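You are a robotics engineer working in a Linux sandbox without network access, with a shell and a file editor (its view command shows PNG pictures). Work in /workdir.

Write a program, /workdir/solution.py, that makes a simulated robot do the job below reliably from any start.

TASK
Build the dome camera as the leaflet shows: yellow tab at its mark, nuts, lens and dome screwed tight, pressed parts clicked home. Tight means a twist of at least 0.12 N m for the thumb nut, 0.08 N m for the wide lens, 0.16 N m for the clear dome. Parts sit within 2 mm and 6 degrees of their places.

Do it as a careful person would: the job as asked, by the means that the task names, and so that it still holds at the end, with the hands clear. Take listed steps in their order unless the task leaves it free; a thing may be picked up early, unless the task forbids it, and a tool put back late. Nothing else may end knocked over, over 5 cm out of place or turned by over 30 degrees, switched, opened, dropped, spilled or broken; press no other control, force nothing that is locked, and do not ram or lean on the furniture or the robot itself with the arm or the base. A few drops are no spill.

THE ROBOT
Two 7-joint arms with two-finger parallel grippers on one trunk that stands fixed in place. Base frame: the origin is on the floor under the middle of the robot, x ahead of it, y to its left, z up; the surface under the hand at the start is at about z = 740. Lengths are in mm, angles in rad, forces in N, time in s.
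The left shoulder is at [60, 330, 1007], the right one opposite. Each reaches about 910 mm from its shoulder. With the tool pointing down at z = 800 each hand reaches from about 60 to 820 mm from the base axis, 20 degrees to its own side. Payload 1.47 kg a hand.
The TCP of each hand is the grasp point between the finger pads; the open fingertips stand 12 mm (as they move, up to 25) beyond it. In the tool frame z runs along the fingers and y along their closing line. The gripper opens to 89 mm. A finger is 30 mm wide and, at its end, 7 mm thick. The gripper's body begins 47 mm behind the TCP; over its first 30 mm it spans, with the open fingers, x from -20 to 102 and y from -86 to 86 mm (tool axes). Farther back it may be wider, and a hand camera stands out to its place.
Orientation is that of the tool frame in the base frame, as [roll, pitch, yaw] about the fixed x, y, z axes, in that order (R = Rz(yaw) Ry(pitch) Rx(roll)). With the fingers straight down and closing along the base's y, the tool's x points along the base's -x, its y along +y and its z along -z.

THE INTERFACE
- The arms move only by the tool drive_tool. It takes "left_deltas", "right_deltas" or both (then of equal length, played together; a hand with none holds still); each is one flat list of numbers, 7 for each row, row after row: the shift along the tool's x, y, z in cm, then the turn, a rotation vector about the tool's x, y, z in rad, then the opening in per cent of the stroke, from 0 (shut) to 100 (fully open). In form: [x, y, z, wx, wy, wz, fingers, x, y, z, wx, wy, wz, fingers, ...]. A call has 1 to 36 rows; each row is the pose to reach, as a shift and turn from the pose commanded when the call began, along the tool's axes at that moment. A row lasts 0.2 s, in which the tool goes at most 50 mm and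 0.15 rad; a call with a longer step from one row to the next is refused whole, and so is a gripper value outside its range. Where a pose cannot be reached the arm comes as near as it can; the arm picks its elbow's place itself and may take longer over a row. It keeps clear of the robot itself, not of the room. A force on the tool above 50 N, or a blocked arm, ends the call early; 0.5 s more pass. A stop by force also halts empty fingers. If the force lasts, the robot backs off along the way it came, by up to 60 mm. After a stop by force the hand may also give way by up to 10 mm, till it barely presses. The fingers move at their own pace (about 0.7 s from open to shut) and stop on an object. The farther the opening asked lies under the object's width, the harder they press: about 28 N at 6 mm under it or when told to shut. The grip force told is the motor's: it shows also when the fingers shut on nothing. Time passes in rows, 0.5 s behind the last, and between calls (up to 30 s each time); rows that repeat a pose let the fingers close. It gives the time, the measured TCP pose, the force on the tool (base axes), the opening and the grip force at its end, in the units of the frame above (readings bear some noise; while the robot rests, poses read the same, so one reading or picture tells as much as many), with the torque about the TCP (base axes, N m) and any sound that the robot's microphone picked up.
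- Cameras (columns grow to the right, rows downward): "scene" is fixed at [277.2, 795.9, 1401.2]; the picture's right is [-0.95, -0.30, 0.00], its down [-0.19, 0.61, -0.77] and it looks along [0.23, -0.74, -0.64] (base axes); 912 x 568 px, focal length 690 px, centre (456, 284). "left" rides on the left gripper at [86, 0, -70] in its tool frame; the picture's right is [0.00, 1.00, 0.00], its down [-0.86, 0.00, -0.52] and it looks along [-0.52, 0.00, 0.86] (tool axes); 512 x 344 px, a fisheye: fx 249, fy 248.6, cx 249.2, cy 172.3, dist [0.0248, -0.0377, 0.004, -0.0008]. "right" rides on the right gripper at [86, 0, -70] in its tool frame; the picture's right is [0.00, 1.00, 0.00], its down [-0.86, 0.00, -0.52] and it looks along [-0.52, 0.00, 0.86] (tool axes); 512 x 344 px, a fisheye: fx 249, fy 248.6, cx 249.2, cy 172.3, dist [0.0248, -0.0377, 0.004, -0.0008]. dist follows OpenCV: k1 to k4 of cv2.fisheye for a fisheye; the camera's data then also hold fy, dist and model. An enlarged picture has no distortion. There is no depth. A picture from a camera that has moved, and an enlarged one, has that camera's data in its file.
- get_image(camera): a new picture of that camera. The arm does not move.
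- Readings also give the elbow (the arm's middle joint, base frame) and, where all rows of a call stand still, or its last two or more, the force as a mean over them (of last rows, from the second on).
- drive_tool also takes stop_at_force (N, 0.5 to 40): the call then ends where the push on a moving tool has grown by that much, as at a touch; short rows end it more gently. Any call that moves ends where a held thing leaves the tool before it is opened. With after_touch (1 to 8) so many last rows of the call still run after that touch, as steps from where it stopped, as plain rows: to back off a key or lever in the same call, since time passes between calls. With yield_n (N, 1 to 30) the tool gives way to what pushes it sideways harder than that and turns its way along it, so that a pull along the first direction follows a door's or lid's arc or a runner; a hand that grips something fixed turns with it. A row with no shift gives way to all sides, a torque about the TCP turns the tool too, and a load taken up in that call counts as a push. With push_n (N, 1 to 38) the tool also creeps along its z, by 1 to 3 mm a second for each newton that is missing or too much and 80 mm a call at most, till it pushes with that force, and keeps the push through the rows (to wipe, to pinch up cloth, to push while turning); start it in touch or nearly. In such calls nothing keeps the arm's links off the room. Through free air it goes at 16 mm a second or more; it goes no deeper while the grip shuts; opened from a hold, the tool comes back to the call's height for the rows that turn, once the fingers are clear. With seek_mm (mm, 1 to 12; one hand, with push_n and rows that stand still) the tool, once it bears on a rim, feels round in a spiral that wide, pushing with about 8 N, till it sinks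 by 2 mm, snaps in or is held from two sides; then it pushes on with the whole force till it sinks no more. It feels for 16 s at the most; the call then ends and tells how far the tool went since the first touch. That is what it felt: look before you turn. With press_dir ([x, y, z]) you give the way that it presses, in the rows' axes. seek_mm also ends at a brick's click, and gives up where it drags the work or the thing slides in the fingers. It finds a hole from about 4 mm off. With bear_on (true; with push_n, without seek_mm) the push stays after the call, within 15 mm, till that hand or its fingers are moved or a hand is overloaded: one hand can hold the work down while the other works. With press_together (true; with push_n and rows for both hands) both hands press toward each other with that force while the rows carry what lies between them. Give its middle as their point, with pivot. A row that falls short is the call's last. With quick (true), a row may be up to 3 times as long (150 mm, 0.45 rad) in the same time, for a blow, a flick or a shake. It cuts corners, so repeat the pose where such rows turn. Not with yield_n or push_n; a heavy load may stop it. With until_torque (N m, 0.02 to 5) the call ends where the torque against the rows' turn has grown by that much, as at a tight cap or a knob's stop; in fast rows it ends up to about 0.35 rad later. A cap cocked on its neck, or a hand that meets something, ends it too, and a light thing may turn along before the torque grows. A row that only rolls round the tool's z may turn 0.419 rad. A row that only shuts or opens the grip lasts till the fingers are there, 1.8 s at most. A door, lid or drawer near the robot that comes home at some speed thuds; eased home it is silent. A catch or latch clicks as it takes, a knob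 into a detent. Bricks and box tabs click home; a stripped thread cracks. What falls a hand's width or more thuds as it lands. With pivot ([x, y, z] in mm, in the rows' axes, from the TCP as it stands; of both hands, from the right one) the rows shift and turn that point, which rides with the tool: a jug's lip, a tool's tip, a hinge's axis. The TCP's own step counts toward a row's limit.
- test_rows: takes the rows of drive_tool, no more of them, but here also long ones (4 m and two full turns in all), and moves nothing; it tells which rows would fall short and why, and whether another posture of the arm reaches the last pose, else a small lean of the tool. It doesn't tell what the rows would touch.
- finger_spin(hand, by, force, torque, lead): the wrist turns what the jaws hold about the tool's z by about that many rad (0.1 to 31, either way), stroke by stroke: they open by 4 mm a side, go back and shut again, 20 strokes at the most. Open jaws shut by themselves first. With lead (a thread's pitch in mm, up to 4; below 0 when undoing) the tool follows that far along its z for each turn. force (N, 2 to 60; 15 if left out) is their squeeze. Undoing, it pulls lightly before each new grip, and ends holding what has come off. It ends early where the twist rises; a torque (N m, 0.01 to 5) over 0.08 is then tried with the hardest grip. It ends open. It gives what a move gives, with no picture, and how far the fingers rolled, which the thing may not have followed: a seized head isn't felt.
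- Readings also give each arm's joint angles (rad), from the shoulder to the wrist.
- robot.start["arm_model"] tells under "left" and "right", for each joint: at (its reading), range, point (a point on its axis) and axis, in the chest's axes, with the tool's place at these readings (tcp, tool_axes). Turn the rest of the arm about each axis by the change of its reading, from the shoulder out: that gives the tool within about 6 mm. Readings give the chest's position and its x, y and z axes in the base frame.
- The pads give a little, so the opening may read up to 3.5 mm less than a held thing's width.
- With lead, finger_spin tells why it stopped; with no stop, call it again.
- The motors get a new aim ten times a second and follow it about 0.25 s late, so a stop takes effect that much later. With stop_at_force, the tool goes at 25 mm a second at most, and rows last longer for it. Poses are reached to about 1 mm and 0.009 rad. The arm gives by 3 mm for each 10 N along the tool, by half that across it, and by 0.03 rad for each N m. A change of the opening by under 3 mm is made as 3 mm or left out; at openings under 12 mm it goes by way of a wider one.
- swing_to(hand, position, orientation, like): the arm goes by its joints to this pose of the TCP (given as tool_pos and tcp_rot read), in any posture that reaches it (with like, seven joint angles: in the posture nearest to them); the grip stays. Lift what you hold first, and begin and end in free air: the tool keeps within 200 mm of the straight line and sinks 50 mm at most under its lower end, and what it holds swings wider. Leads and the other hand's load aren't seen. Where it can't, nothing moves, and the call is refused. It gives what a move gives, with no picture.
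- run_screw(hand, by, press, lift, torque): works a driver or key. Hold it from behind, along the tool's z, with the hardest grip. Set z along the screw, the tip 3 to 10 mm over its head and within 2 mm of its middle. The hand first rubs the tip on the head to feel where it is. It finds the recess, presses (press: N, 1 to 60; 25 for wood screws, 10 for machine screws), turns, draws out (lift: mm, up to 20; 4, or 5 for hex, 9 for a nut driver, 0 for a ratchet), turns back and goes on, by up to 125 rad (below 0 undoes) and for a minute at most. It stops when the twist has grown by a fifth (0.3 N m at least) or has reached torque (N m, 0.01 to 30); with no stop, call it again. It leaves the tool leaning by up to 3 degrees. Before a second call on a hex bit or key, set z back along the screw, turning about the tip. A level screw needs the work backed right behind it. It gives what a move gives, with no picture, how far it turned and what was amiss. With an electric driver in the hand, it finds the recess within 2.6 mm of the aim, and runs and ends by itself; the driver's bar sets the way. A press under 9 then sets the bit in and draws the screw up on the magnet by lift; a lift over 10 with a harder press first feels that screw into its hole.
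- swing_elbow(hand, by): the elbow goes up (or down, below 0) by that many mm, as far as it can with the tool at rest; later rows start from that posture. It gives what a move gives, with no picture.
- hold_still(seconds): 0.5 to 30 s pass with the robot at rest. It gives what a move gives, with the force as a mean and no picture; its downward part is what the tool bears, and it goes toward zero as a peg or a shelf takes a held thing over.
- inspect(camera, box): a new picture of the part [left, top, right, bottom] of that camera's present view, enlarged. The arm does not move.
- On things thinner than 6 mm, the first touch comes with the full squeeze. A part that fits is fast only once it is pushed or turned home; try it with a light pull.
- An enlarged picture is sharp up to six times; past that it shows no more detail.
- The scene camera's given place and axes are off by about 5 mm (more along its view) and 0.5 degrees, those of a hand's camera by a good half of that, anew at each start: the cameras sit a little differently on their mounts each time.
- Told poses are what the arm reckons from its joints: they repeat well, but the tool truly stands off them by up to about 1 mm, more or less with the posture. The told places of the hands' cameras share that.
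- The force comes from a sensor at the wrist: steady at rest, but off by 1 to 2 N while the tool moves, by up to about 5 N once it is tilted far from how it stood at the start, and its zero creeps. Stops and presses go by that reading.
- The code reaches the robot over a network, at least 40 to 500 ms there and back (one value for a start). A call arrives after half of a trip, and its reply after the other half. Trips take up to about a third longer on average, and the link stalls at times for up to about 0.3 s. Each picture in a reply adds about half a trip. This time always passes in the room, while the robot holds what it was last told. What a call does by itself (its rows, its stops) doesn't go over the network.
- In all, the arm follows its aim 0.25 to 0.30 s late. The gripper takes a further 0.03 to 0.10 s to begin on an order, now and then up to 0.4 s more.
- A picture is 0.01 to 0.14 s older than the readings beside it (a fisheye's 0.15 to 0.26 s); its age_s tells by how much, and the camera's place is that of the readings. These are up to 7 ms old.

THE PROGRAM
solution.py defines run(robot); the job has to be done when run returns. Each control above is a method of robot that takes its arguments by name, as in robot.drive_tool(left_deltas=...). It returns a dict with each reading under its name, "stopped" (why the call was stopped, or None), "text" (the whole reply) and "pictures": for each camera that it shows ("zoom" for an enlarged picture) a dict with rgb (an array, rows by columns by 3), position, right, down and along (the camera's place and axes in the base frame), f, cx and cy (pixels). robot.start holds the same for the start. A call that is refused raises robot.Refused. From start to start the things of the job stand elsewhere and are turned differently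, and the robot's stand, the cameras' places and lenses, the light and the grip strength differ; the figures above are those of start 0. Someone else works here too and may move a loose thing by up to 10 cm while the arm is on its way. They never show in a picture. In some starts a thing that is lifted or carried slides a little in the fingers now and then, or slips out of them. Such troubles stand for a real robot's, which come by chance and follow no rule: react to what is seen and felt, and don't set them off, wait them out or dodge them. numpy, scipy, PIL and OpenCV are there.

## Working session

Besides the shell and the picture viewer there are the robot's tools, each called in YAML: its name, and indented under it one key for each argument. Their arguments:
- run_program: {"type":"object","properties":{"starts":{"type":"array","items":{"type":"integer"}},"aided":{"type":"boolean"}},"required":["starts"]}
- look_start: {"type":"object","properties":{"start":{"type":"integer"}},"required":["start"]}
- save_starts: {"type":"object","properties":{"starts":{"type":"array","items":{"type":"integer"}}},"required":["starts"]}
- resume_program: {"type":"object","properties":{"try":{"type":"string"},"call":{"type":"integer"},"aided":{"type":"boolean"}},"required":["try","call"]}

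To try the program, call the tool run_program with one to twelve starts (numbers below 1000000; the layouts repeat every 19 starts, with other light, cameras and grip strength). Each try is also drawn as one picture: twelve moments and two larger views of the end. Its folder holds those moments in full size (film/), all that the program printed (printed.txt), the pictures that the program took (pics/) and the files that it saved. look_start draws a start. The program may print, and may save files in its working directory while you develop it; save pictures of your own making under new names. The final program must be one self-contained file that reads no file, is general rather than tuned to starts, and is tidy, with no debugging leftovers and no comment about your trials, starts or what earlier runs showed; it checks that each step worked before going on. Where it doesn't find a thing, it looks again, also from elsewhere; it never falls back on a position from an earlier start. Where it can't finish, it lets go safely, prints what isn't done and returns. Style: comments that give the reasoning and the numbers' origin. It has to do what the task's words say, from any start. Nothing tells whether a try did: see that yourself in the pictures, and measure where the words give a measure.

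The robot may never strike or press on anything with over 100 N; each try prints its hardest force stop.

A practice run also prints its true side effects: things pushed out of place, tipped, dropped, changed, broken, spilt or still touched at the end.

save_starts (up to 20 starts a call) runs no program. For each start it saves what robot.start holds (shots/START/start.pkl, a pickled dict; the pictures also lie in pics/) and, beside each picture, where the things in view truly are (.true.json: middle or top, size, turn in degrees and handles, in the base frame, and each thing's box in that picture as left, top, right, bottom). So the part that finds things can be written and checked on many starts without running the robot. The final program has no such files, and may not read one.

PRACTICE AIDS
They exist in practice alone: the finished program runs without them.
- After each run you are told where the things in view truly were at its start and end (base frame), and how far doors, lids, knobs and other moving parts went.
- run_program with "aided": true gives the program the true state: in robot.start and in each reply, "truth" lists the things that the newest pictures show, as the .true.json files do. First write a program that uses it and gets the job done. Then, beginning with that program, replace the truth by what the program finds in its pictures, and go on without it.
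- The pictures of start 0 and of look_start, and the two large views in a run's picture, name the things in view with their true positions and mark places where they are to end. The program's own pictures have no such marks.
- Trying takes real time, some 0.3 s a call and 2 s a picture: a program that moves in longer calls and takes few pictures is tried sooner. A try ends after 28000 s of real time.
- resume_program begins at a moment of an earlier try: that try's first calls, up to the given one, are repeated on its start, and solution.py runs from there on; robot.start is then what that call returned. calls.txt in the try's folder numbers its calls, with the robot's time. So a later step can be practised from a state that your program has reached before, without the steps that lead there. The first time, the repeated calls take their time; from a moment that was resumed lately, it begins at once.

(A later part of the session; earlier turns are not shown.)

```bash
cd /workdir; cat src/d_hand*
```

```text
# ----------------------------------------------------------------------------------------------
# A hand with its camera
# ----------------------------------------------------------------------------------------------
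STROKE = 88.7
DOWN = np.diag([-1.0, 1.0, -1.0])
MOUNT = Pose((86, 0, -70), turn((-0.4256, -0.4256, 1.528)))


class Trouble(Exception):
    """A step did not go as it has to."""


class ChangeOfPlan(Trouble):
    """A step has to begin anew, but where all things stand is still known."""


def tip_depth(gap):
    """How far the fingertips stand beyond the TCP: they swing on links 55 mm long."""
    return math.sqrt(55 ** 2 - (gap / 2 - 9) ** 2) - 29.6


def finger_edges(gap, all_of_them=True):
    """The fingers' outline in the tool frame, as the hand's own camera sees it against the table."""
    edges, tip = [], tip_depth(gap)
    for side in (-1, 1):
        def edge(a, b, out):
            ends = [(x, side * (gap / 2 + y), tip + z) for x, y, z in (a, b)]
            edges.append(Line(*ends, (0, side * out[0], out[1]), 1))

        edge((-9.5, 0, 0.06), (10.5, 0, 0.06), (-1, 0))
        edge((-14.82, 0, -6), (-14.82, 0, -31), (-1, 0))
        edge((15.55, 6.99, -4), (15.55, 6.99, -12), (1, 0))
        if all_of_them:
            edge((15.59, 3, -1.06), (15.59, 6, -1.06), (0, 1))
        if all_of_them and gap < 70:
            edge((7.45, 10.5, -9.99), (7.45, 13, -9.99), (0, 1))
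            edge((7.45, 13.98, -16), (7.45, 13.98, -25), (1, 0))
    return Shape(edges)


def finger_boxes(tool, gap, margin=0.0):
    """The room that the fingers take: a plate with the pad and, from 10 mm up, a rib behind it."""
    boxes, tip = [], tip_depth(gap)
    for side in (-1, 1):
        for half, thick, end in ((15.5, 7, tip), (8, 14, tip - 10)):
            low, high = sorted((side * (gap / 2 - margin), side * (gap / 2 + thick + margin)))
            boxes.append(Box(tool, (-half - margin, low, -47), (half + margin, high, end + margin)))
    return boxes


def hand_points(gap):
    """Points on the fingers, and on the gripper's body, its camera and the wrist (tool frame)."""
    tip, half = tip_depth(gap), max(60, 42 + gap / 2)
    fingers = [(x, side * (gap / 2 + y), tip - z) for side in (-1, 1)
               for xs, ys, zs in ((np.linspace(-15.5, 15.5, 7), (0, 7), (0, 7, 16, 30)), ((-8, 0, 8), (14,), (10, 20, 32)))
               for x in xs for y in ys for z in zs]
    body = [*[(x, y, z) for x in (-22, 22) for y in np.linspace(-half, half, 7) for z in (-47, -77)],
            *[(-58, y, z) for y in (-18, 18) for z in (-85, -122)],
            *[(x, y, z) for x in (45, 75, 105) for y in (-25, 25) for z in (-47, -100)],
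            *np.concatenate([circle(0, 0, z, 48, 8) for z in (-120, -200, -280)])]
    return np.array(fingers), np.array(body)


def tool_axes(yaw, tilt=0.0):
    """Fingers down. At yaw 0 the camera is on the robot's side; a tilt swings the tips away from it."""
    return turn(yaw * UP) @ turn((0, -tilt, 0)) @ DOWN


def yaw_of(tool):
    return wrap(heading(tool.axes[:, 1]) - math.pi / 2)


class Link:
    """Passes calls on to the robot, keeps the newest readings and counts the clicks that it hears."""

    def __init__(self, robot):
        self.robot, self.reading, self.clicks = robot, robot.start, 0

    def call(self, name, **arguments):
        try:
            reply = getattr(self.robot, name)(**arguments)
        except self.robot.Refused as refusal:
            raise Trouble(f"a move was refused: {refusal}") from refusal
        self.clicks += bool(re.search(r"^heard:.*(snap|click)", reply["text"], re.MULTILINE))
        if "left_tool_pos" in reply:
            self.reading = reply
        return reply


class Arm:
    """An arm's joints, by the robot's own model. The trunk stands upright, so the chest's axes are the base's."""

    def __init__(self, model, chest):
        self.zero, self.limits = np.array(model["at"]), np.array(model["range"]).T
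        self.points, self.axes = np.add(model["point"], chest), unit(np.array(model["axis"]))
        self.home = Pose(np.add(model["tcp"], chest), Rotation.from_matrix(np.transpose(model["tool_axes"])).as_matrix())

    def tool(self, joints):
        pose = Pose()
        for point, axis, change in zip(self.points, self.axes, joints - self.zero):
            spin = turn(change * axis)
            pose = pose * Pose(point - spin @ point, spin)
        return pose * self.home

    def posture(self, tool, wrist):
        """The joint angles for a pose with the elbow up: upper arm and forearm (joints 3 and 5) rolled the least."""
        def misses(joints):
            miss = tool.inverse() * self.tool(joints)
            return np.r_[miss.at, 300 * turn_of(miss.axes), 2 * joints[2], 0.5 * joints[4]]

        guess = [self.axes[0, 2] * heading(tool.at - self.points[0]), 0.2, 0, 1.3, 0, 1.1, wrist]
        return np.clip(least_squares(misses, guess).x, *self.limits)


class Hand:
    def __init__(self, link, side):
        self.link, self.side = link, side
        self.outward = 1 if side == "left" else -1
        self.arm = Arm(link.reading["arm_model"][side], link.reading["chest position"])
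        self.shoulder = self.arm.points[0]
        self.optics = {key: link.reading["pictures"][side][key] for key in ("f", "fy", "cx", "cy", "dist")}
        self.mount = MOUNT
        self.opening = STROKE
        self.load = None

    def read(self, name):
        return np.array(self.link.reading[f"{self.side}_{name}"], float)

    @property
    def pose(self):
        return Pose(self.read("tool_pos"), Rotation.from_euler("xyz", self.read("tcp_rot")).as_matrix())

    @property
    def gap(self):
        return float(self.read("finger_gap"))

    def holds(self, width):
        """The pads give, so the opening reads up to 3.5 mm less than a held thing's width."""
        return max(1.2, width - 4.5) < self.gap < width + 2

    def twist(self, point):
        """The torque (N m) on the tool about the upright line through a point."""
        return self.read("torque")[2] + np.cross((self.pose.at - point) / 1000, self.read("ft_force"))[2]

    def azimuth(self, point):
        return heading(np.asarray(point) - self.shoulder)

    @property
    def wrist(self):
        """The last joint's angle; it ends at +-3.05 rad, where the camera passes under the forearm."""
        return float(self.read("joint angles")[6])

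    def wrist_at(self, tool):
        """About how the last joint stands at a pose, if the elbow is at its highest."""
        return wrap(self.outward * (yaw_of(tool) - self.azimuth(tool.at)) + math.pi)

    @property
    def slouch(self):
        """How far the last joint is turned to make up for an elbow that has wandered to one side."""
        return wrap(self.wrist - self.wrist_at(self.pose))

    def straighten(self):
        """Rows let the elbow wander till a joint meets its end. This swings it back, if the hand is empty."""
        pose, joints = self.pose, self.read("joint angles")
        posture = self.arm.posture(pose, self.wrist - self.slouch)
        if self.load or np.abs(posture - joints).max() < 0.45:
            return
        # The tool strays from its place meanwhile, farthest halfway; if that is far, it is first lifted by as much.
        stray = np.linalg.norm(self.arm.tool((joints + posture) / 2).at - pose.at)
        if stray > 6:
            self.go(pose.shifted(stray * UP))
        with contextlib.suppress(Trouble):
            self.link.call("swing_to", hand=self.side, position=self.read("tool_pos").tolist(),
                           orientation=self.read("tcp_rot").tolist(), like=posture.tolist())
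        if stray > 6:
            self.go(pose)

    def effort(self, tool):
        """How ill a pose suits this arm: 0 at ease, about 100 at the end of its reach or of its wrist's turn."""
        out, along = level(self.azimuth(tool.at)), tool.axes[:, 2]
        # By the arm's model the wrist's middle lies 247 mm behind the TCP and 76 mm aside, and it stays
        # between 134 and 649 mm from the shoulder.
        wrist = tool.at - 247 * along - 76 * unit(out - (out @ along) * along) - self.shoulder
        # A lean is easiest outward, but at about 30 degrees it lines the hand up with the forearm, where it locks.
        askew = along[:2] - max(0.0, along @ out) * out[:2]
        excess = ((np.linalg.norm(wrist) - 600) / 5, (175 - wrist @ out) / 6, (abs(self.wrist_at(tool)) - 2.5) / 0.07,
                  np.linalg.norm(askew) / 0.15, (along @ out - 0.45) / 0.04, (-self.outward * tool.at[1] - 120) / 10)
        return float((np.maximum(excess, 0) ** 2).sum())

    def hanging(self, x, y, z):
        """A pose with the fingers down and the camera on the robot's side, as far as the wrist allows."""
        return Pose((x, y, z), tool_axes(self.outward * max(0.0, self.outward * self.azimuth((x, y, z)) + 0.15)))

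    def drive(self, poses, **options):
        """Plays rows through these poses; tells why the call ended early, if it did."""
        back, rows = self.pose.inverse(), []
        for pose in poses:
            step = back * pose
            rows += [*(step.at / 10), *turn_of(step.axes), 100 * min(1.0, self.opening / STROKE)]
        return self.link.call("drive_tool", **{f"{self.side}_deltas": [float(v) for v in rows]}, **options)["stopped"]

    def line(self, target, pace=45.0, start=None):
        """Poses along the straight way to a target, within a row's limits."""
        start = start or self.pose
        twist = turn_of(target.axes @ start.axes.T)
        count = max(1, math.ceil(max(np.linalg.norm(target.at - start.at) / pace, np.linalg.norm(twist) / 0.14)))
        return [Pose(start.at + (target.at - start.at) * s, turn(twist * s) @ start.axes)
                for s in np.arange(1, count + 1) / count]

    def go(self, target, pace=45.0, **options):
        return self.drive([*self.line(target, pace), target], **options)

    def is_at(self, target, within=2.5):
        miss = self.pose.inverse() * target
        return np.linalg.norm(miss.at) < within and np.linalg.norm(turn_of(miss.axes)) < 0.03

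    def settle_at(self, target, within=0.3):
        """Comes closer to a pose than one move does. The joints stick, so each try starts 2 mm above it."""
        for _ in range(3):
            if apart(self.pose.at, target.at) > within:
                self.drive([target.shifted(2 * UP), target, target])

    def lower(self, target, pace, enough=1.5, back=UP):
        """Goes down (against `back`) to a pose unless it meets something; tells how far short it stays."""
        # The force reads up to 2 N off in motion, so a stop that comes early is tried once more.
        for force in (4, 6):
            way = np.linalg.norm(target.at - self.pose.at)
            self.go(target, max(pace, way / 34), stop_at_force=force)
            short = (self.pose.at - target.at) @ back
            if short < enough:
                break
        return short

    def push(self, force):
        """The shift that presses straight down with a force: the arm gives 0.5 mm for each N, partly outward."""
        return -0.5 * force * (UP + 0.3 * level(self.azimuth(self.pose.at)))

    def press(self, home, silent):
        """Presses down, harder step by step, and eases off; tells if the part under the fingertips went home.

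        A part is home when it clicks, and a silent one when it bears 12 N with the tool at the height of `home`.
        The task's push fits take up to 45 N, and the robot stops at 50 N.
        """
        clicks, zero, pushed = self.link.clicks, self.read("ft_force"), np.zeros(3)
        self.lower(home.shifted(-3 * UP), 1.2, 7)
        for _ in range(18):
            force = self.read("ft_force") - zero
            done = self.link.clicks > clicks or (silent and force[2] > 12 and self.pose.at[2] < home.at[2] + 1.8)
            if done or force[2] > 46:
                break
            # Giving way to the side keeps the light work from sliding off under the push.
            step = self.push(0.9 * min(7.0, 47.5 - force[2])) + 0.2 * force * (1, 1, 0)
            stopped = self.drive([self.pose.shifted(share * step) for share in (0.5, 1, 1)])
            pushed = np.zeros(3) if stopped else pushed + step
        self.drive([self.pose.shifted(-share * pushed) for share in (0.5, 1, 1)])
        return done

    def travel(self, target, height, pace=45.0):
        """Up to a height, across (turning the way that the wrist allows) and down; tells if it got there."""
        tries = 0
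        for _ in range(8):
            start = self.pose
            way = apart(start.at, target.at)
            # The elbow finds a new place on a long way, so the wrist first keeps well off its ends.
            room = 3.0 - min(0.8, way / 300)
            wanted = self.wrist_at(target) + self.slouch
            swing = wrap(self.azimuth(target.at) - self.azimuth(start.at))
            whole = swing + self.outward * (wanted - self.wrist)
            spin = swing + self.outward * (np.clip(wanted, -room, room) - self.wrist)
            # A row's turn counts from the call's start, so a call goes only as far as half a turn takes it.
            share = 2.9 / max(2.9, abs(spin))
            last = share == 1 and abs(spin - whole) < 1e-6
            if not last and way < 3 and abs(spin) < 0.02:
                break
            lean = turn_of(start.axes.T @ turn(-whole * UP) @ target.axes)
            first, second = (np.array([*p.at[:2], max(height, p.at[2])]) for p in (start, target))
            rows = max(np.linalg.norm(second - first) / pace, (abs(spin) + np.linalg.norm(lean)) / 0.14, 1)
            across = [Pose(first + s * (second - first), turn(s * spin * UP) @ start.axes @ turn(s * lean))
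                      for s in np.linspace(0, share, math.ceil(share * rows) + 1)]
            poses = [*self.line(across[0], 0.6 * pace), *across[1:], across[-1]]
            if last:
                poses += [*self.line(target, 0.6 * pace, across[-1]), target]
            stopped = self.drive(poses[:36])
            if stopped:
                raise Trouble(f"the {self.side} hand was stopped on its way: {stopped}")
            tries += last and len(poses) <= 36
            if self.is_at(target) or tries == 2:
                break
        return self.is_at(target)

    def set_gap(self, opening):
        self.opening = opening
        self.drive([self.pose])

    def pixel(self, points):
        """Where points lie in the camera's whole (fisheye) picture."""
        q = (self.pose * self.mount).inner(points)
        off = np.arctan2(np.linalg.norm(q[..., :2], axis=-1, keepdims=True), q[..., 2:])
        off = off * np.polyval([*self.optics["dist"][::-1], 1], off ** 2)
        return unit(q[..., :2]) * off * (self.optics["f"], self.optics["fy"]) + (self.optics["cx"], self.optics["cy"])

    def picture(self, box):
        return self.link.call("inspect", camera=self.side, box=[int(v) for v in box])["pictures"]["zoom"]

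    def view(self, box):
        picture = self.picture(box)
        # The picture tells the hand's axes to one more digit than the readings do.
        axes = np.column_stack([picture[key] for key in ("right", "down", "along")]) @ MOUNT.axes.T
        tool = Pose(self.pose.at, Rotation.from_matrix(axes).as_matrix())
        view = View(picture, tool * self.mount, finger_boxes(tool, self.gap, 1.0))
        view.tool = tool
        return view

    def look(self, point, radius):
        """An enlarged picture of what lies within `radius` of a point."""
        middle = self.pixel(point)
        half = np.clip(self.optics["f"] * math.atan2(radius, np.linalg.norm((self.pose * self.mount).at - point)), 42, 171)
        middle = np.clip(middle, half, np.array([512, 344]) - half)
        return self.view([*(middle - half), *(middle + half)])

    def calibrate(self):
        """Finds how the camera truly sits (some mm off its told place) from the hand's own fingers."""
        views = []
        for gap, half in ((STROKE, 135), (60, 100), (30, 65)):
            self.opening = gap
            self.drive([self.pose] * 5)
            box = (249 - half, min(230 - half, 344 - 2 * half), 249 + half, min(230 + half, 344))
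            views.append((View(self.picture(box), MOUNT), self.gap))
        mount, support = mount_from_fingers(views)
        if support > 0.55:
            self.mount = mount


def mount_from_fingers(views):
    slack = (4, 4, 4, 0.004, 0.004, 0.004)
    fit = settle([(view, finger_edges(gap, False)) for view, gap in views], Pose(), slack, (5, 4, 2.5, 1.5))
    fit = settle([(view, finger_edges(gap)) for view, gap in views], fit.pose, slack, (1.2, 0.8, 0.5), Pose())
    return fit.pose.inverse() * MOUNT, fit.support
```

```bash
cd /workdir; cat src/f_bench*
```

```text
# ----------------------------------------------------------------------------------------------
# How each part is held, where it goes and how it is fastened
# ----------------------------------------------------------------------------------------------
TURNS = np.arange(24) * math.tau / 24
SPARE = 8.0  # the jaws open this much wider than a part
Grip = namedtuple("Grip", "width held toll")  # held: the part's pose in the tool frame


def grip_at(width, point, yaw=0.0, tilt=0.0, offset=0.0):
    """The grip that puts a point of the part between the fingertips, `offset` mm from their middle."""
    axes = tool_axes(yaw, tilt)
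    held = Pose(point - axes @ (offset, 0, tip_depth(width)), axes).inverse()
    return Grip(width, held, (offset / 8) ** 2 + 10 * abs(tilt))


def grips_of(width, tips, yaws=(0.0,)):
    """Grips with the fingertips so high over a part's foot: off their middle near a wall, leaning to reach far."""
    ways = [(0, 0), *[(way * tilt, way * offset) for way in (1, -1)
                      for tilt, offset in ((0, 8), (0, 12), (0.2, 8), (0.35, 8))]]
    return [grip_at(width, max(tips, 1.5 + 7.5 * abs(tilt)) * UP, yaw, tilt, offset)
            for yaw in yaws for tilt, offset in ways]


ENDS = (-math.pi / 2, math.pi / 2)
GRIPS = {
    SLEEVE: grips_of(13, 4.5), BOARD: grips_of(32, 14, TURNS), NUT: grips_of(15, 2.5),
    FLAT_CARD: grips_of(21.7, 1.5, ENDS) + grips_of(13.9, 1.5, (0, math.pi)), CARD: grips_of(21.7, 7.5, ENDS),
    CAPSULE: grips_of(14, 7), MICROPHONE: grips_of(11.8, 7), MODULE: grips_of(14, 11, ENDS), IR_RING: grips_of(25.6, 9.5),
    LENS: grips_of(30, 4.5), HOUSING: grips_of(54.3, 34.5), LINER: grips_of(53, 5), DOME: grips_of(59, 2),
    # The seal squashes, so one corner of the fingers takes it by the upper half of its wall.
    SEAL: [grip_at(2.4, np.array([0, y, 5.3]), 0, -math.pi / 4, -15.5) for y in (-17, 17)],
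    # The base is wider than the jaws open: they take two of its studs, or later the board's column.
    BASE: [grip_at(apart(a, b) + 4.8, np.array([*np.add(a, b) / 2, 16.5]), heading(np.subtract(a, b)) + math.pi / 2)
           for a in STUDS for b in STUDS if a != b],
    DECK: [grip_at(32, 36 * UP, yaw) for yaw in TURNS],
}
# Taken at a slant of 55 degrees, the flat card can be tipped by 78 degrees, from where it falls on its edge.
TIPPING_GRIP = grip_at(21.7, np.array([0, -2.55, 1.3]), -math.pi / 2, math.radians(-55), -15.5)
TIPPED = Pose((0, 6.95, 0), turn((math.radians(-78), 0, 0))) * Pose((0, -6.95, 0))
STOOD = Pose.upright((0, 10.2, 0), math.pi)

# A push fit: the fingertips, so far apart, press on the part so high over its foot. A silent one has no catch.
Push = namedtuple("Push", "gap z silent", defaults=(False,))
# How the other hand keeps the work from turning: its shut fingertips come from above, or else from the side, to a
# radius and a height, and bear on it with a lean and a force.
Hold = namedtuple("Hold", "radius z lean force sideways", defaults=(False,))
# A thread. The fingers turn it with their tips at height z and `offset` mm off its axis, by about `length` rad,
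# till the twist reaches `snug`. They then tighten it to `tight`, a third or more over the task's figure, in steps
# of up to `pace` rad.
Thread = namedtuple("Thread", "width z offset length snug tight pace hold")
NUT_THREAD = Thread(15, 23.6, 9, 35, 0.06, 0.16, 0.35, Hold(29.5, 25.5, 0.52, 12))
# The lens would turn the infrared ring along, so that one is held, by the edge of its flange.
LENS_THREAD = Thread(30, 59, 0, 15, 0.05, 0.125, 0.3, Hold(22.4, 46.9, 0.79, 16, True))
DOME_THREAD = Thread(59, 44, 0, 16, 0.075, 0.23, 0.1, Hold(41, 37, 0.79, 18))
# Heights are those of the part's foot over the base's: it ends at `seat`, stands at `entry` if it misses its
# way in, and sinks to `rest` under a light push.
Step = namedtuple("Step", "kind seat entry rest fastening", defaults=(None,))
STEPS = [
    *[Step(SLEEVE, (*stud, 4.6), STUD_TOP, 7) for stud in STUDS],
    Step(BOARD, (0, 0, 15), STUD_TOP, 15),
    *[Step(NUT, (*stud, 16.7), STUD_TOP, 22, NUT_THREAD) for stud in STUDS],
    Step(CARD, (0, -35.8, 16.7), 22, 17.3, Push(0, 14)),
    Step(CAPSULE, (*ORANGE_SOCKET, 17), 22, 17.5, Push(0, 12.8, True)),
    Step(MICROPHONE, (*WHITE_SOCKET, 17), 22, 17.5, Push(0, 13.5)),
    Step(MODULE, (0, 0, 41), 44.6, 41.7, Push(0, 20.2)),
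    Step(IR_RING, (0, 0, 45), 62, 46, Push(28, 8)),
    Step(LENS, (0, 0, 53.5), 61, 56, LENS_THREAD),
    Step(SEAL, (0, 0, 53), 66, 60.5, Push(33, 9.5, True)),
    Step(HOUSING, (0, 0, 4), 10, 5, Push(58, 32)),
    Step(LINER, (0, 0, 41), 45, 42, Push(36, 23, True)),
    Step(DOME, (0, 0, 37), 46, 43, DOME_THREAD),
]


# ----------------------------------------------------------------------------------------------
# What stands where, and which grip has room
# ----------------------------------------------------------------------------------------------
Plan = namedtuple("Plan", "cost hand grip thing start goal")


class Bench:
    def __init__(self):
        self.trays, self.leaflet, self.table = [], [], None
        self.loose, self.work = [], None
        self.fitted, self.finished = [], []  # the steps whose parts are on the work, and are also fastened
        self.failures = []

    @property
    def stage(self):
        kinds = [step.kind for step in self.fitted]
        return SHELL if HOUSING in kinds else DECK if BOARD in kinds else BASE

    def floor(self, point):
        in_tray = any(tray.distance(np.array([*point[:2], TRAY_FLOOR])) < -5 for tray in self.trays)
        return TRAY_FLOOR if in_tray else TABLE

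    def learn(self, views):
        """Takes all places from a set of pictures; gives the kinds that are wanted but not found."""
        ground = Ground(views)
        self.trays, self.leaflet, self.table = ground.trays(), ground.leaflet(), ground.table()
        counts = {kind: kind.count - sum(step.kind is kind for step in self.fitted) for kind in [*PARTS, self.stage]}
        kinds = [kind for kind in [*POSTURES, self.stage] if counts[kind.part]]
        things = choose([thing for view in views for thing in Palette(view).things(kinds, self.floor)], counts)
        self.loose = [thing for thing in things if thing.kind is not self.stage]
        self.work = next((thing.pose for thing in things if thing.kind is self.stage), None)
        return [kind for kind in counts if sum(thing.kind.part is kind for thing in things) < counts[kind]]

    def forget(self, thing):
        self.loose = [other for other in self.loose if other is not thing]

    @contextlib.contextmanager
    def leaving_out(self, thing):
        loose = self.loose
        self.forget(thing)
        yield
        self.loose = loose

    def work_shape(self):
        """The work's outline, with the small parts on it as things that hide some of it."""
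        bulk = [(x + step.seat[0], y + step.seat[1], radius - 0.1, step.seat[2], step.seat[2] + top)
                for step in self.fitted if step.kind not in (BOARD, HOUSING) for radius, top, x, y in step.kind.body]
        # Once the nuts are down, they show best how the board is turned.
        nuts = [rim._replace(z=rim.z + step.seat[2], at=step.seat[:2]) for rim in NUT.shape.edges[:2]
                for step in self.finished if step.kind is NUT and self.stage is DECK]
        return Shape([*self.stage.shape.edges, *nuts], [*self.stage.shape.bulk, *bulk])

    def solids(self, without=None):
        """All that stands on the table, but for the leaflet and one thing."""
        solids = [wall for tray in self.trays for wall in tray_walls(tray)]
        solids += [drum for thing in self.loose if thing is not without for drum in thing.kind.drums(thing.pose)]
        if self.work and not (without and without.kind is self.stage):
            solids += BASE.drums(self.work)
            solids += [drum for step in self.fitted for drum in step.kind.drums(self.work * Pose(step.seat))]
        return solids

    def top_along(self, start, end, radius):
        """The height of the tallest thing within a radius of a straight way."""
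        way = np.linspace(start, end, 40)
        tops = [max(map(self.floor, way))]
        for solid in self.solids():
            way[:, 2] = top = solid.pose.at[2] + np.ravel(solid.high)[-1]
            if solid.distance(way).min() < radius:
                tops.append(top)
        return max(tops)

    def off_leaflet(self, tool):
        """The pose, drawn back from the leaflet as far as the hand needs to turn round (its body is 135 mm long)."""
        for slab in self.leaflet:
            lack = 145 - slab.distance(tool.at + 47 * UP)
            if lack > 0:
                tool = tool.shifted(-lack / math.cos(LEAFLET_LEAN) * level(slab.pose.yaw))
        return tool

    def crowding(self, tools, gap, solids):
        """For each pose, how much the fingers lack of 6 mm of room, and the hand's body of 16 mm."""
        fingers, body = hand_points(gap)
        points = np.array([tool.outer(np.r_[fingers, body]) for tool in tools])
        wanted = np.r_[np.full(len(fingers), 6.0), np.full(len(body), 16.0)]
        near = [solid for solid in solids if solid.distance(tools[0].at) < 220]
        return sum((np.maximum(wanted - solid.distance(points), 0).max(1) ** 2 for solid in [*near, *self.leaflet]),
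                   np.zeros(len(tools)))

    def costs(self, hand, grip, poses, solids):
        """What speaks against holding a part at each of some poses, those that have failed before included."""
        tools = [pose * grip.held.inverse() for pose in poses]
        failed = [sum(side == hand.side and apart(tool.at, old.at) < 20 and abs(wrap(yaw_of(tool) - yaw_of(old))) < 0.5
                      for side, old in self.failures) for tool in tools]
        return self.crowding(tools, grip.width + SPARE, solids) + [hand.effort(t) for t in tools] + 25 * np.array(failed)

    def plan(self, thing, goals, hands, grips):
        """The best hand and grip to take a thing to one of some poses. A round thing counts as turned any way."""
        starts = [thing.pose] if thing.kind.marks else [Pose.upright(thing.pose.at, yaw) for yaw in TURNS]
        solids, plans = self.solids(thing), []
        for hand in hands:
            for grip in grips:
                first, second = (self.costs(hand, grip, poses, solids) for poses in (starts, goals))
                wrists = [[hand.wrist_at(pose * grip.held.inverse()) for pose in poses] for poses in (starts, goals)]
                # Of ways that are equally good, that with the least turning is the quickest.
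                cost = first[:, None] + second + 0.3 * np.abs(np.subtract.outer(*wrists)) + grip.toll
                i, j = np.unravel_index(cost.argmin(), cost.shape)
                plans.append(Plan(cost[i, j], hand, grip, thing, starts[i], goals[j]))
        return min(plans, key=lambda plan: plan.cost)

    def unease(self, spots, thing, hands):
        """What speaks against places for a thing: too little room, the leaflet, or a bad reach for either hand."""
        points = spots * (1, 1, 0) + (TRAY_FLOOR + 1) * UP
        room = np.min([solid.distance(points) for solid in self.solids(thing)]
                      + [[cv2.pointPolygonTest(self.table, (x, y), True) for x, y, _ in spots]], 0) - thing.kind.radius
        reaches = np.array([np.linalg.norm((spots - hand.shoulder)[:, :2], axis=1) for hand in hands])
        # A hand that leans in to hold the work cannot fold its arm any closer than 500 mm.
        nearest = 500 if thing.kind is self.stage else 0
        lacks = [(30 - room) / 3, *(reaches - 630) / 5, *(nearest - reaches) / 5,
                 *[(120 - slab.distance(points)) / 5 for slab in self.leaflet]]
        return (np.maximum(lacks, 0) ** 2).sum(0)

    def free_spots(self, thing, hands, within=math.inf):
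        """Places for a thing that both hands reach, the best and then the nearest first."""
        spots = plane((350, 640), (-400, 401), TABLE, 10.0).reshape(-1, 3)
        ways = np.linalg.norm(spots - thing.pose.at, axis=1)
        order = np.argsort(self.unease(spots, thing, hands) + 0.01 * ways)
        return [np.array([*spot[:2], self.floor(spot)]) for spot in spots[order[ways[order] < within][:300]]]
```

```bash
cd /workdir; sed -n 1,300p src/g_job*
```

```text
# ----------------------------------------------------------------------------------------------
# Looking, taking and putting down
# ----------------------------------------------------------------------------------------------
Load = namedtuple("Load", "kind width held origin")
# From 960 mm a picture covers 300 mm ahead by 320 mm across. The second round looks between the first one's places.
SURVEY_ROUNDS = ([(336, 120), (486, 120), (650, 120), (650, 420), (486, 420), (336, 420)],
                 [(400, 20), (570, 20), (570, 270), (570, 520), (400, 520), (400, 270)])


class Worker:
    def __init__(self, robot):
        self.link = Link(robot)
        self.hands = [Hand(self.link, side) for side in ("left", "right")]
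        self.bench = Bench()

    def other(self, hand):
        return self.hands[hand is self.hands[0]]

    def safe_height(self, hand, start, end):
        """The TCP's height at which a hand and its load pass 12 mm over what stands between two poses."""
        def over(points, radius):
            return self.bench.top_along(start.at, end.at, radius) + 12 - min((points @ p.axes[2]).min() for p in (start, end))

        fingers, body = hand_points(min(hand.gap, hand.opening))
        if hand.load:
            # A load is carried low, so that it does not fall far if it slips.
            lowest = np.r_[fingers, hand.load.held.outer(circle(0, 0, 0, hand.load.kind.radius))]
            return max(over(lowest, np.linalg.norm(lowest[:, :2], axis=1).max() + 20), over(body, 200))
        # An empty hand also clears the tallest loose part, wherever someone may have put it.
        return max(over(fingers, 80), over(body, 200), TRAY_FLOOR + DOME.height + 33)

    def move_over(self, hand, tool):
        """Takes a hand over all things and round the leaflet, till it hangs over a pose."""
        hand.straighten()
        for _ in range(2):
            start, stops = hand.pose, [tool]
            if abs(hand.wrist_at(tool) - hand.wrist_at(start)) > 0.3:
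                stops[:0] = [self.bench.off_leaflet(p) for p in (start, tool) if self.bench.off_leaflet(p) is not p]
            for stop in stops:
                stop = stop.at_height(max(stop.at[2], self.safe_height(hand, stop, stop)))
                arrived = hand.travel(stop, self.safe_height(hand, hand.pose, stop), 24 if hand.load else 45)
            hand.straighten()
            if arrived:
                return
        self.bench.failures.append((hand.side, tool))
        raise Trouble(f"the {hand.side} hand does not reach its place")

    def park(self, hand):
        spot = np.array([380.0, 380.0 * hand.outward, 980.0])
        if np.linalg.norm(hand.pose.at - spot) > 30:
            yaw = yaw_of(hand.pose) + hand.azimuth(spot) - hand.azimuth(hand.pose.at)
            self.move_over(hand, Pose(spot, tool_axes(yaw - hand.outward * 0.4 * hand.wrist)))

    def approach(self, hand, tool):
        self.park(self.other(hand))
        self.move_over(hand, tool)

    def survey(self):
        """Looks over the whole table; a second time, from other places, if something is missing."""
        bench, views = self.bench, []
        for places in SURVEY_ROUNDS:
            for hand in self.hands:
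                self.park(self.other(hand))
                for x, y in places:
                    hand.opening = STROKE
                    hand.straighten()
                    hand.travel(hand.hanging(x, hand.outward * y, 960), 960)
                    views.append(hand.view((121, 0, 377, 220)))
                    if hand.mount is MOUNT:
                        hand.calibrate()
                        views[-1].camera = views[-1].tool * hand.mount
            if not bench.learn(views):
                break
        if not bench.work:
            raise Trouble(f"the {bench.stage.name} is not to be seen")
        if bench.stage.marks:
            bench.work = self.find_part(self.visit_work(), Thing(bench.stage, bench.work, 1), bench.work)

    def visit_work(self):
        """Brings the nearer hand over the work."""
        hand = min(self.hands, key=lambda h: apart(h.shoulder, self.bench.work.at))
        hand.opening = STROKE
        self.approach(hand, hand.hanging(*self.bench.work.at[:2], 0))
        return hand

    def find_work(self, hand, stud=(0, 0, 0)):
        """Measures where the work stands now. It is light, so each step shifts it or swings it round a stud."""
        bench, shape = self.bench, self.bench.work_shape()
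        pose = bench.work.at_height(bench.floor(bench.work.at))
        view = hand.look(pose.at + 15 * UP, 68)
        if hand.load:
            view = view.behind(hand.load.kind.drums(view.tool * hand.load.held, 1.0))
        if bench.stage.marks:
            guesses = [pose.swung(pose.outer(stud), angle) for angle in np.linspace(-0.4, 0.4, 11)]
        else:
            # The housing stands up to 3 mm high till it has clicked.
            guesses = [pose.shifted(z * UP) for z in range(4)]
        pose = best_of(view, shape, [slide_onto(view, shape, guess, 3.5 if any(stud) else 10) for guess in guesses])
        if bench.stage.marks and not any(stud):
            pose = turn_onto(view, shape, pose, 0.06)
        fit = settle([(view, shape)], pose, (5, 5, 0.3, 1e-3, 1e-3, 0.05 if bench.stage.marks else 1e-3))
        if fit.support < 0.4:
            raise Trouble(f"the {bench.stage.name} is not where it was")
        bench.work = Pose.upright(fit.pose.at, fit.pose.yaw)
        return bench.work

    def find_part(self, hand, thing, pose):
        """Measures a part from close by. From afar glare may have belied its turn, so it is tried all ways round."""
        bench, kind = self.bench, thing.kind
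        shape = bench.work_shape() if kind is bench.stage else kind.shape
        near = [solid for solid in bench.solids(thing) if solid.distance(pose.at) < kind.radius + 40]
        view = hand.look(pose.at + kind.height / 2 * UP, kind.radius + 14).behind(near)

        def fit_from(guess):
            guess = slide_onto(view, shape, guess, 7)
            guess = turn_onto(view, shape, guess, 0.3) if kind.marks else guess
            return settle([(view, shape)], guess, (5, 5, 0.4, 1e-3, 1e-3, 0.1 if kind.marks else 1e-3))

        pose = pose.at_height(bench.floor(pose.at))
        fit = fit_from(pose)
        # The card on its edge is alike from both sides.
        if kind.marks and kind is not CARD:
            palette = Palette(view)
            guesses = [palette.turned(kind, fit.pose), *(pose.swung(pose.at, angle) for angle in TURNS[6::6])]
            fits = [fit, *map(fit_from, guesses)]
            # Two of the three studs fit at a wrong turn too, so the colours count as well as the outline.
            merits = 0.5 * palette.merits(kind, [f.pose for f in fits]) + [f.support + 0.05 * (f is fit) for f in fits]
            fit = fits[merits.argmax()]
        if fit.support < 0.4:
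            raise Trouble(f"the {kind.name} is not where it was")
        return Pose.upright(fit.pose.at, fit.pose.yaw)

    def find_load(self, hand):
        """Measures how the held part sits between the fingers."""
        load, kind = hand.load, hand.load.kind
        if not hand.holds(load.width):
            raise Trouble(f"the {kind.name} is no longer in the hand")
        view = hand.look((hand.pose * load.held).at + kind.height / 2 * UP, kind.radius + 10)
        prior = view.tool * load.held
        slack = (1, 1, 0.4, 0.02, 0.02, 0.04 if kind is BOARD else 1e-3)
        fit = settle([(view, kind.shape)], slide_onto(view, kind.shape, prior, 2.5), slack, prior=prior)
        if fit.support < 0.35 or apart(fit.pose.at, prior.at) > 2:
            raise Trouble(f"the {kind.name} has slid in the fingers")
        held = Pose(view.tool.inner(fit.pose.at), load.held.axes @ turn(wrap(fit.pose.yaw - prior.yaw) * UP))
        hand.load = load._replace(held=held)

    def close_on(self, hand, tool, width):
        """Goes down round a part of this width and shuts the jaws on it."""
        hand.go(tool.at_height(hand.pose.at[2]))
        if hand.lower(tool, 5) < 1.5:
            hand.settle_at(tool, 0.7)
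            hand.set_gap(0)
            if hand.holds(width):
                return
        self.bench.failures.append((hand.side, tool))
        raise Trouble("the fingers do not get round the part")

    def pick(self, plan):
        hand, grip, thing = plan.hand, plan.grip, plan.thing
        hand.opening = grip.width + SPARE
        self.approach(hand, plan.start * grip.held.inverse())
        pose = self.find_work(hand) if thing.kind is self.bench.stage else self.find_part(hand, thing, plan.start)
        if abs(wrap(pose.yaw - plan.start.yaw)) > 0.45 and thing.kind is not self.bench.stage:
            self.bench.forget(thing)
            self.bench.loose.append(thing._replace(pose=pose))
            raise ChangeOfPlan(f"the {thing.kind.name} is turned another way than it seemed")
        self.close_on(hand, pose * grip.held.inverse(), grip.width)
        # The jaws centre the part between them; along their pads it stays where it was seen.
        seen = hand.pose.inner(pose.at)
        hand.load = Load(thing.kind, grip.width, Pose((seen[0], grip.held.at[1], seen[2]), grip.held.axes), pose)
        self.bench.forget(thing)

    def let_go(self, hand, width):
        hand.set_gap(width + SPARE)
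        hand.load = None
        hand.go(hand.pose.at_height(max(hand.pose.at[2], self.safe_height(hand, hand.pose, hand.pose))), 12)

    def put_down(self, hand, pose):
        tool = pose * hand.load.held.inverse()
        self.move_over(hand, tool)
        hand.lower(tool.shifted(4 * UP), 4)
        hand.lower(tool.shifted(-3 * UP), 1.2, 5)
        self.let_go(hand, hand.load.width)

    def relay(self, plan):
        """Moves a loose part to another place on the table."""
        self.pick(plan)
        self.put_down(plan.hand, plan.goal)
        self.bench.loose.append(plan.thing._replace(pose=plan.goal))
        return self.bench.loose[-1]

    def withdraw(self):
        """Puts back what a hand carries, lets go of all else, and parks both hands."""
        for hand in self.hands:
            if hand.load and hand.holds(hand.load.width):
                with contextlib.suppress(Trouble):
                    self.put_down(hand, hand.load.origin)
            hand.load = None
            if hand.pose.at[2] < 900:
                hand.set_gap(hand.gap + SPARE if hand.gap > 1.2 else 0)
                hand.go(hand.pose * Pose((0, 0, -45)), 12)
        for hand in self.hands:
            with contextlib.suppress(Trouble):
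                self.park(hand)


# ----------------------------------------------------------------------------------------------
# The steps of the leaflet
# ----------------------------------------------------------------------------------------------
PECKS = [np.zeros(3), *circle(0, 0, 0, 0.7, 6), *circle(0, 0, 0, 1.4, 8)]
SWING = 1.1  # rad to either side: any farther, and a finger that turns a nut meets the board's column


class Builder(Worker):
    def best_plan(self, things, goals, hands):
        """A part is built in with the fingers upright, if it has such a grip."""
        kind = things[0].kind
        grips = [grip for grip in GRIPS[kind] if grip.held.lean < 0.1] or GRIPS[kind]
        return min((self.bench.plan(thing, goals, hands, grips) for thing in things), key=lambda plan: plan.cost)

    def loose(self, kind):
        things = [thing for thing in self.bench.loose if thing.kind.part is kind]
        if not things:
            raise Trouble(f"no {kind.name} is to be seen")
        return things

    def bring_near(self, kind, goals):
        """Plans a part's way to the work. One that is far off or hemmed in is first moved to a free spot."""
        things = [self.stand_card(thing) if thing.kind is FLAT_CARD else thing for thing in self.loose(kind)]
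        direct = self.best_plan(things, goals, self.hands)
        spot = self.bench.free_spots(direct.thing, self.hands)[0]
        with self.bench.leaving_out(direct.thing):
            moved = [Thing(kind, Pose.upright(spot, yaw), 1) for yaw in (TURNS[::4] if kind.marks else [0])]
            onward = self.best_plan(moved, goals, self.hands)
        ends = [onward.thing.pose] if kind.marks else [Pose.upright(spot, yaw) for yaw in TURNS]
        relay = min((self.bench.plan(thing, ends, self.hands, GRIPS[kind]) for thing in things), key=lambda p: p.cost)
        if relay.cost + onward.cost > direct.cost - 15:
            return direct
        return self.best_plan([self.relay(relay)], goals, self.hands)

    def stand_card(self, thing):
        """Lays the card with its lower edge away from a shoulder, where there is room, and tips it onto that edge."""
        bench, solids = self.bench, self.bench.solids(thing)
        options = [(hand, Pose.upright(spot, hand.azimuth(spot) - math.pi / 2))
                   for spot in bench.free_spots(thing, self.hands)[::10] for hand in self.hands]
        hand, pose = min(options, key=lambda o: bench.costs(o[0], TIPPING_GRIP, [o[1], o[1] * TIPPED], solids).sum())
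        thing = self.relay(bench.plan(thing, [pose], self.hands, GRIPS[FLAT_CARD]))
        self.pick(Plan(0, hand, TIPPING_GRIP, thing, thing.pose, None))
        flat = hand.load.origin
        self.put_down(hand, flat * TIPPED)
        bench.loose.append(Thing(CARD, flat * STOOD, 1))
        return bench.loose[-1]

    def work_spot(self, within):
        """The best place on the bare table for the work, and how much better it is than the present one."""
        bench = self.bench
        thing = Thing(bench.stage, bench.work, 1)
        spots = [spot for spot in bench.free_spots(thing, self.hands, within) if spot[2] == TABLE]
        spots = np.array([bench.work.at, *spots[:1]])
        unease = bench.unease(spots, thing, self.hands)
        return spots[unease.argmin()], unease[0] - unease.min()

    def place_base(self):
        """Moves the base to where both hands reach it with room to spare, unless it stands there already."""
        bench = self.bench
        spot, gain = self.work_spot(math.inf)
        if gain > 15:
            goals = [Pose.upright(spot, yaw) for yaw in TURNS]
            plan = bench.plan(Thing(BASE, bench.work, 1), goals, self.hands, GRIPS[BASE])
            self.pick(plan)
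            bench.work = None
            self.put_down(plan.hand, plan.goal)
            bench.work = plan.goal

    def screw_side(self, hand):
        """The side of the work from which a hand screws: the other hand then has room to come in from opposite."""
        return hand.azimuth(self.bench.work.at) + 1.35 * hand.outward

    def present(self, hand, step):
        """Turns the work on the table, by the board's column, till a nut's stud is on this hand's side."""
        bench = self.bench
        yaw = self.screw_side(hand) - heading(step.seat)
        if step.kind is NUT and abs(wrap(bench.work.yaw - yaw)) > 0.3:
            goal = Pose.upright(self.work_spot(25)[0], yaw)
            self.pick(bench.plan(Thing(DECK, bench.work, 1), [goal], [hand], GRIPS[DECK]))
            held, width, hand.load = hand.load.held, hand.load.width, None
            hand.travel((goal * held.inverse()).at_height(hand.pose.at[2]), hand.pose.at[2], 10)
            bench.work = hand.pose * held
            self.let_go(hand, width)
            self.find_work(hand)

    def screw_axis(self, hand, step):
        """A frame on a thread's axis; its x points to the side from which the hand works."""
        work = self.bench.work
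        axis = work.outer((*step.seat[:2], 0))
        return Pose.upright(axis, heading(axis - work.at) if step.kind is NUT else self.screw_side(hand))

    def put_on(self, step):
        """Fetches a step's part and sets it into its place; gives the hand that did it."""
        bench, kind, screwed = self.bench, step.kind, isinstance(step.fastening, Thread)
```

```bash
cd /workdir; sed -n 300,580p src/g_job*
```

```text
        bench, kind, screwed = self.bench, step.kind, isinstance(step.fastening, Thread)
        rest = np.array([*step.seat[:2], step.rest])
        goals = [bench.work * Pose.upright(rest + 30 * screwed * UP, yaw) for yaw in ([0] if kind.marks else TURNS)]
        plan = self.bring_near(kind, goals)
        hand = plan.hand
        if screwed:
            self.present(hand, step)
            goal = self.screw_axis(hand, step) * Pose.upright(step.rest * UP, math.pi + 0.45)
            plan = self.best_plan([plan.thing], [goal], [hand])
        place = bench.work.inverse() * plan.goal
        self.pick(plan)
        if not any(self.insert(hand, step, self.take_aim(hand, place)) for _ in range(2)):
            bench.failures.append((hand.side, hand.pose))
            raise Trouble(f"the {kind.name} does not go in")
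        bench.fitted.append(step)
        width, axis, hand.load = hand.load.width, (hand.pose * hand.load.held).at, None
        if screwed:
            self.stroke(hand, axis, 0.9, step.fastening.snug)
        self.let_go(hand, width)
        return hand

    def take_aim(self, hand, place):
        """Measures the work and the held part from one pose, so that the camera's errors cancel."""
        tool = self.bench.work * place * hand.load.held.inverse()
        aside = tool.shifted((33 + 0.3 * hand.load.kind.radius) * level(yaw_of(tool)))
        self.approach(hand, aside.at_height(self.safe_height(hand, aside, tool)))
        self.find_load(hand)
        return self.find_work(hand) * place * hand.load.held.inverse()

    def insert(self, hand, step, tool):
        """Lowers the held part to its rest, pecking round the aim if it meets the rim; tells if it went in."""
        hover = tool.shifted((step.entry + 2 - step.rest) * UP)
        hand.go(tool.at_height(hand.pose.at[2]), 24)
        if hand.lower(hover, 5) > 1.5:
            return False
        deep = 3 + min(2.5, 0.55 * (step.entry - step.rest))
        for peck in PECKS:
            hand.settle_at(hover.shifted(peck))
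            if hand.lower(tool.shifted(peck - 3 * UP), 1.2, deep) < deep:
                return True
            hand.go(hand.pose.at_height(hover.at[2]), 5)
        return False

    def find_fitted(self, hand, step):
        """Gives the pose of a step's part in the frame of its seat. One that is not there has to be fetched anew."""
        bench, kind = self.bench, step.kind
        # The fingers move on past the part, out of the camera's sight of it.
        yaw = yaw_of(hand.pose)
        self.approach(hand, Pose(bench.work.outer(step.seat) + 35 * level(yaw), tool_axes(yaw)))
        seat = self.find_work(hand) * Pose(step.seat)
        blinds = [drum for other in bench.fitted if other is not step
                  for drum in other.kind.drums(bench.work * Pose(other.seat), -0.5)]
        view = hand.look(seat.at + kind.height / 2 * UP, kind.radius + 12).behind(blinds)
        heights = np.arange(-1, step.rest - step.seat[2] + 3, 0.4)
        pose = best_of(view, kind.shape, [seat.shifted(z * UP) for z in heights])
        if kind is MODULE:
            pose = turn_onto(view, kind.shape, pose, 0.6)
        fit = settle([(view, kind.shape)], pose, (0.5, 0.5, 1, 0.01, 0.01, 0.1 if kind.marks else 1e-3))
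        if fit.support < 0.3 or apart(fit.pose.at, seat.at) > 2:
            bench.fitted.remove(step)
            raise Trouble(f"the {kind.name} is not in its place")
        return seat.inverse() * fit.pose

    def easiest(self, hand, grips, poses):
        """Of the ways to hold a part that is on the work, the tool's pose with the most room and the least turning."""
        bench, options = self.bench, []
        for grip in grips:
            tools = [pose * grip.held.inverse() for pose in poses]
            costs = bench.costs(hand, grip, poses, bench.solids()) + grip.toll
            options += zip(costs + [abs(hand.wrist_at(tool) - hand.wrist) for tool in tools], tools)
        return min(options, key=lambda option: option[0])[1]

    def true_up(self, hand, step, seen):
        """Turns the night module on its column till its tab is at the mark: nothing there guides it."""
        width = GRIPS[MODULE][0].width
        for _ in range(3):
            # A little over a third of the task's 6 degrees.
            if abs(seen.yaw) < 0.04:
                return
            part = self.bench.work * Pose(step.seat) * Pose.upright(seen.at, seen.yaw)
            tool, hand.opening = self.easiest(hand, GRIPS[MODULE], [part]), width + SPARE
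            self.approach(hand, tool)
            self.close_on(hand, tool, width)
            hand.go(hand.pose.swung(part.at, -seen.yaw))
            self.let_go(hand, width)
            seen = self.find_fitted(hand, step)
        if abs(seen.yaw) > 0.08:
            raise Trouble("the yellow tab is not at its mark")

    def press_home(self, hand, step):
        push = step.fastening
        poses = [self.bench.work * Pose.upright(step.seat, yaw) for yaw in TURNS]
        home, hand.opening = self.easiest(hand, [grip_at(push.gap, push.z * UP)], poses), push.gap
        hover = home.shifted((step.rest - step.seat[2] + 4) * UP)
        self.approach(hand, home)
        if hand.lower(hover, 5) > 1.5:
            raise Trouble(f"the {step.kind.name} stands too high to be pressed")
        hand.settle_at(hover, 0.6)
        done = hand.press(home, push.silent)
        # Under the push, fingers that stand apart may have closed in on the part.
        self.let_go(hand, push.gap)
        if not done:
            raise Trouble(f"the {step.kind.name} does not go home")

    def stroke(self, hand, axis, angle, snug):
        """Shuts the jaws and turns them clockwise with a light push; tells if the twist rose to `snug`."""
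        start, hand.opening = hand.pose, 0
        sweep = [start.swung(axis, -a) for a in np.linspace(0, angle, math.ceil(angle / 0.38) + 1)]
        push = hand.push(5)
        stopped = hand.drive([start, *(p.shifted(push) for p in sweep), sweep[-1].shifted(0.2 * push)],
                             quick=True, until_torque=snug)
        return bool(stopped)

    def wrench(self, hand, step, offset):
        """The pose in which a hand turns a part: its camera outward, its fingers `offset` mm out from the axis."""
        thread = step.fastening
        return self.screw_axis(hand, step) * grip_at(thread.width, thread.z * UP, math.pi, 0, -offset).held.inverse()

    def wind_back(self, hand, step, offset, angle):
        """Opens the jaws and turns them to an angle, counted anticlockwise from the middle of their swing."""
        axis, tool = self.screw_axis(hand, step).at, self.wrench(hand, step, offset)
        now, hand.opening = wrap(yaw_of(hand.pose) - yaw_of(tool)), step.fastening.width + SPARE - 2
        back = [tool.swung(axis, a) for a in np.linspace(now, angle, 2 + int(abs(angle - now) / 0.38))]
        hand.drive([hand.pose, *back[1:], back[-1], back[-1]], quick=True)

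    def run_down(self, hand, step):
        """Turns a nut, lens or dome stroke by stroke till it is snug.

        A stroke also stops now and then where the part only binds, so it takes two stops in a row near the
        thread's end, and four before that.
        """
        thread, stops, share = step.fastening, 0, 0.0
        while share < 1.3 and stops < (2 if share > 0.85 else 4):
            self.wind_back(hand, step, thread.offset, SWING)
            yaw = yaw_of(hand.pose)
            stopped = self.stroke(hand, self.screw_axis(hand, step).at, 2 * SWING, thread.snug)
            share += abs(wrap(yaw - yaw_of(hand.pose))) / thread.length
            if not hand.holds(thread.width):
                raise Trouble(f"the {step.kind.name} is no longer between the fingers")
            if stopped and step.kind is NUT:
                self.find_work(hand, step.seat)
            stops = stops + 1 if stopped else 0

    def hold_down(self, hand, side, hold):
        """Leans a hand's shut fingertips on the work, from opposite `side`."""
        out = -level(side)
        # The camera goes to the side that takes the last joint toward the middle of its range.
        way_round = 1 if wrap(side - hand.azimuth(self.bench.work.at)) > 0 else -1
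        axes = turn((heading(out) - way_round * math.pi / 2) * UP) @ turn((-way_round * hold.lean, 0, 0)) @ DOWN
        tool = Pose(self.bench.work.at + hold.radius * out + hold.z * UP - tip_depth(0) * axes[:, 2], axes)
        back = 1.6 * out if hold.sideways else UP
        hand.opening = 0
        # It takes its posture while still well away from the other arm.
        self.move_over(hand, Pose(hand.pose.at, axes))
        self.move_over(hand, tool * Pose((0, 0, -80)))
        hand.go(tool.shifted(5 * back) * Pose((0, 0, -8)), 20)
        hand.go(tool.shifted(5 * back), 5, stop_at_force=6)
        touched = 0.5 < hand.lower(tool.shifted(-5 * back), 1.2, 8 * back @ back, back) < 8 * back @ back
        if touched:
            height, way = hand.pose.at[2], unit(-UP - 0.15 * out) @ axes
            hand.drive([hand.pose] * 6, push_n=hold.force, bear_on=True, press_dir=way.tolist())
        if not touched or hand.pose.at[2] < height - 5:
            raise Trouble("the holding hand finds no hold")

    def twist_on(self, hand, axis, thread, zero, most):
        """Turns shut jaws by up to 0.7 rad, till the twist is that of a tight part; gives the most that it was.

        The pads ride over a seated nut's ten corners, and the twist peaks for only 0.2 rad at each. So the steps
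        get shorter as the most twist so far comes near the goal.
        """
        left, peak = 0.7, 0.0
        while left > 0.04 and peak < thread.tight:
            angle = min(left, max(0.06, thread.pace * (1 - max(most, peak) / thread.tight)))
            if hand.drive([hand.pose.swung(axis, -share * angle) for share in (0.33, 0.67, 1, 1, 1)]):
                raise Trouble("the hands are in each other's way")
            left, peak = left - angle, max(peak, hand.twist(axis) - zero)
        return peak

    def tighten(self, hand, step):
        """Twists a part on, by the wrist's torque reading, while the other hand holds; tells if it got tight.

        The reading is good to 0.02 N m, so the goal has to be reached in two grips, or nearly reached in four.
        """
        thread, helper, axis = step.fastening, self.other(hand), self.screw_axis(hand, step)
        peaks, tight = [], False
        while not tight and len(peaks) < 12 + thread.length:
            # To keep clear of the other hand, this one stands 9 mm back and swings only 0.35 rad to either side.
            self.wind_back(hand, step, 9, 0.35)
            zero = hand.twist(axis.at)
            hand.set_gap(0)
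            if not peaks:
                self.hold_down(helper, axis.yaw, thread.hold)
            peaks.append(self.twist_on(hand, axis.at, thread, zero, max(peaks[-3:], default=0.0)))
            shares = np.array(peaks) / thread.tight
            tight = (shares >= 1).sum() >= 2 or (shares >= 0.85).sum() >= 4
        hand.set_gap(thread.width + SPARE)
        helper.go(helper.pose * Pose((0, 0, -80)), 12)
        return tight

    def screw_home(self, hand, step):
        thread = step.fastening
        self.present(hand, step)
        hand.opening = thread.width + SPARE
        self.approach(hand, self.wrench(hand, step, thread.offset))
        self.close_on(hand, self.wrench(hand, step, thread.offset), thread.width)
        self.run_down(hand, step)
        tight = self.tighten(hand, step)
        self.let_go(hand, thread.width)
        if not tight:
            raise Trouble(f"the {step.kind.name} does not get tight")

    def get_on(self, step):
        """Sees to it that a step's part is in its place; gives the hand that is there and the part's pose."""
        bench = self.bench
        accounted = [thing.kind.part for thing in bench.loose] + [other.kind for other in bench.fitted]
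        if step not in bench.fitted and accounted.count(step.kind) < step.kind.count:
            # A part that is nowhere on the table may have fallen into its place.
            bench.fitted.append(step)
        if step in bench.fitted:
            hand = self.visit_work()
            try:
                return hand, self.find_fitted(hand, step)
            except Trouble:
                if step in bench.fitted:
                    raise
        hand = self.put_on(step)
        return hand, self.find_fitted(hand, step)

    def do(self, step, clicks):
        """Does one step. `clicks` is how many had been heard before it: a part may click as it is set in."""
        if self.bench.stage is BASE:
            self.place_base()
        hand, seen = self.get_on(step)
        if isinstance(step.fastening, Push):
            if self.link.clicks == clicks:
                if step.kind is MODULE:
                    self.true_up(hand, step, seen)
                self.press_home(hand, step)
                self.find_fitted(hand, step)
        else:
            if step.fastening:
                self.screw_home(hand, step)
                seen = self.find_fitted(hand, step)
            # One picture tells a height to about 1.5 mm only; a part that has not gone down stands 5 mm or more high.
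            if seen.at[2] > 3.5:
                raise Trouble(f"the {step.kind.name} stands {seen.at[2]:.0f} mm too high")
        self.bench.finished.append(step)

    def build(self):
        """Does the steps in order. After any trouble it lets go, looks over the table and tries again."""
        lost = True
        for step in STEPS:
            clicks = self.link.clicks
            for _ in range(8):
                try:
                    if lost:
                        self.survey()
                    lost = False
                    self.do(step, clicks)
                    break
                except Trouble as trouble:
                    print(f"{step.kind.name}: {trouble}")
                    lost = not isinstance(trouble, ChangeOfPlan)
                    self.withdraw()
            else:
                return STEPS[STEPS.index(step):]
        return []


def run(robot):
    builder = Builder(robot)
    undone = builder.build()
    builder.withdraw()
    print("Not done: " + ", ".join(step.kind.name for step in undone) if undone else "The dome camera is built.")
```

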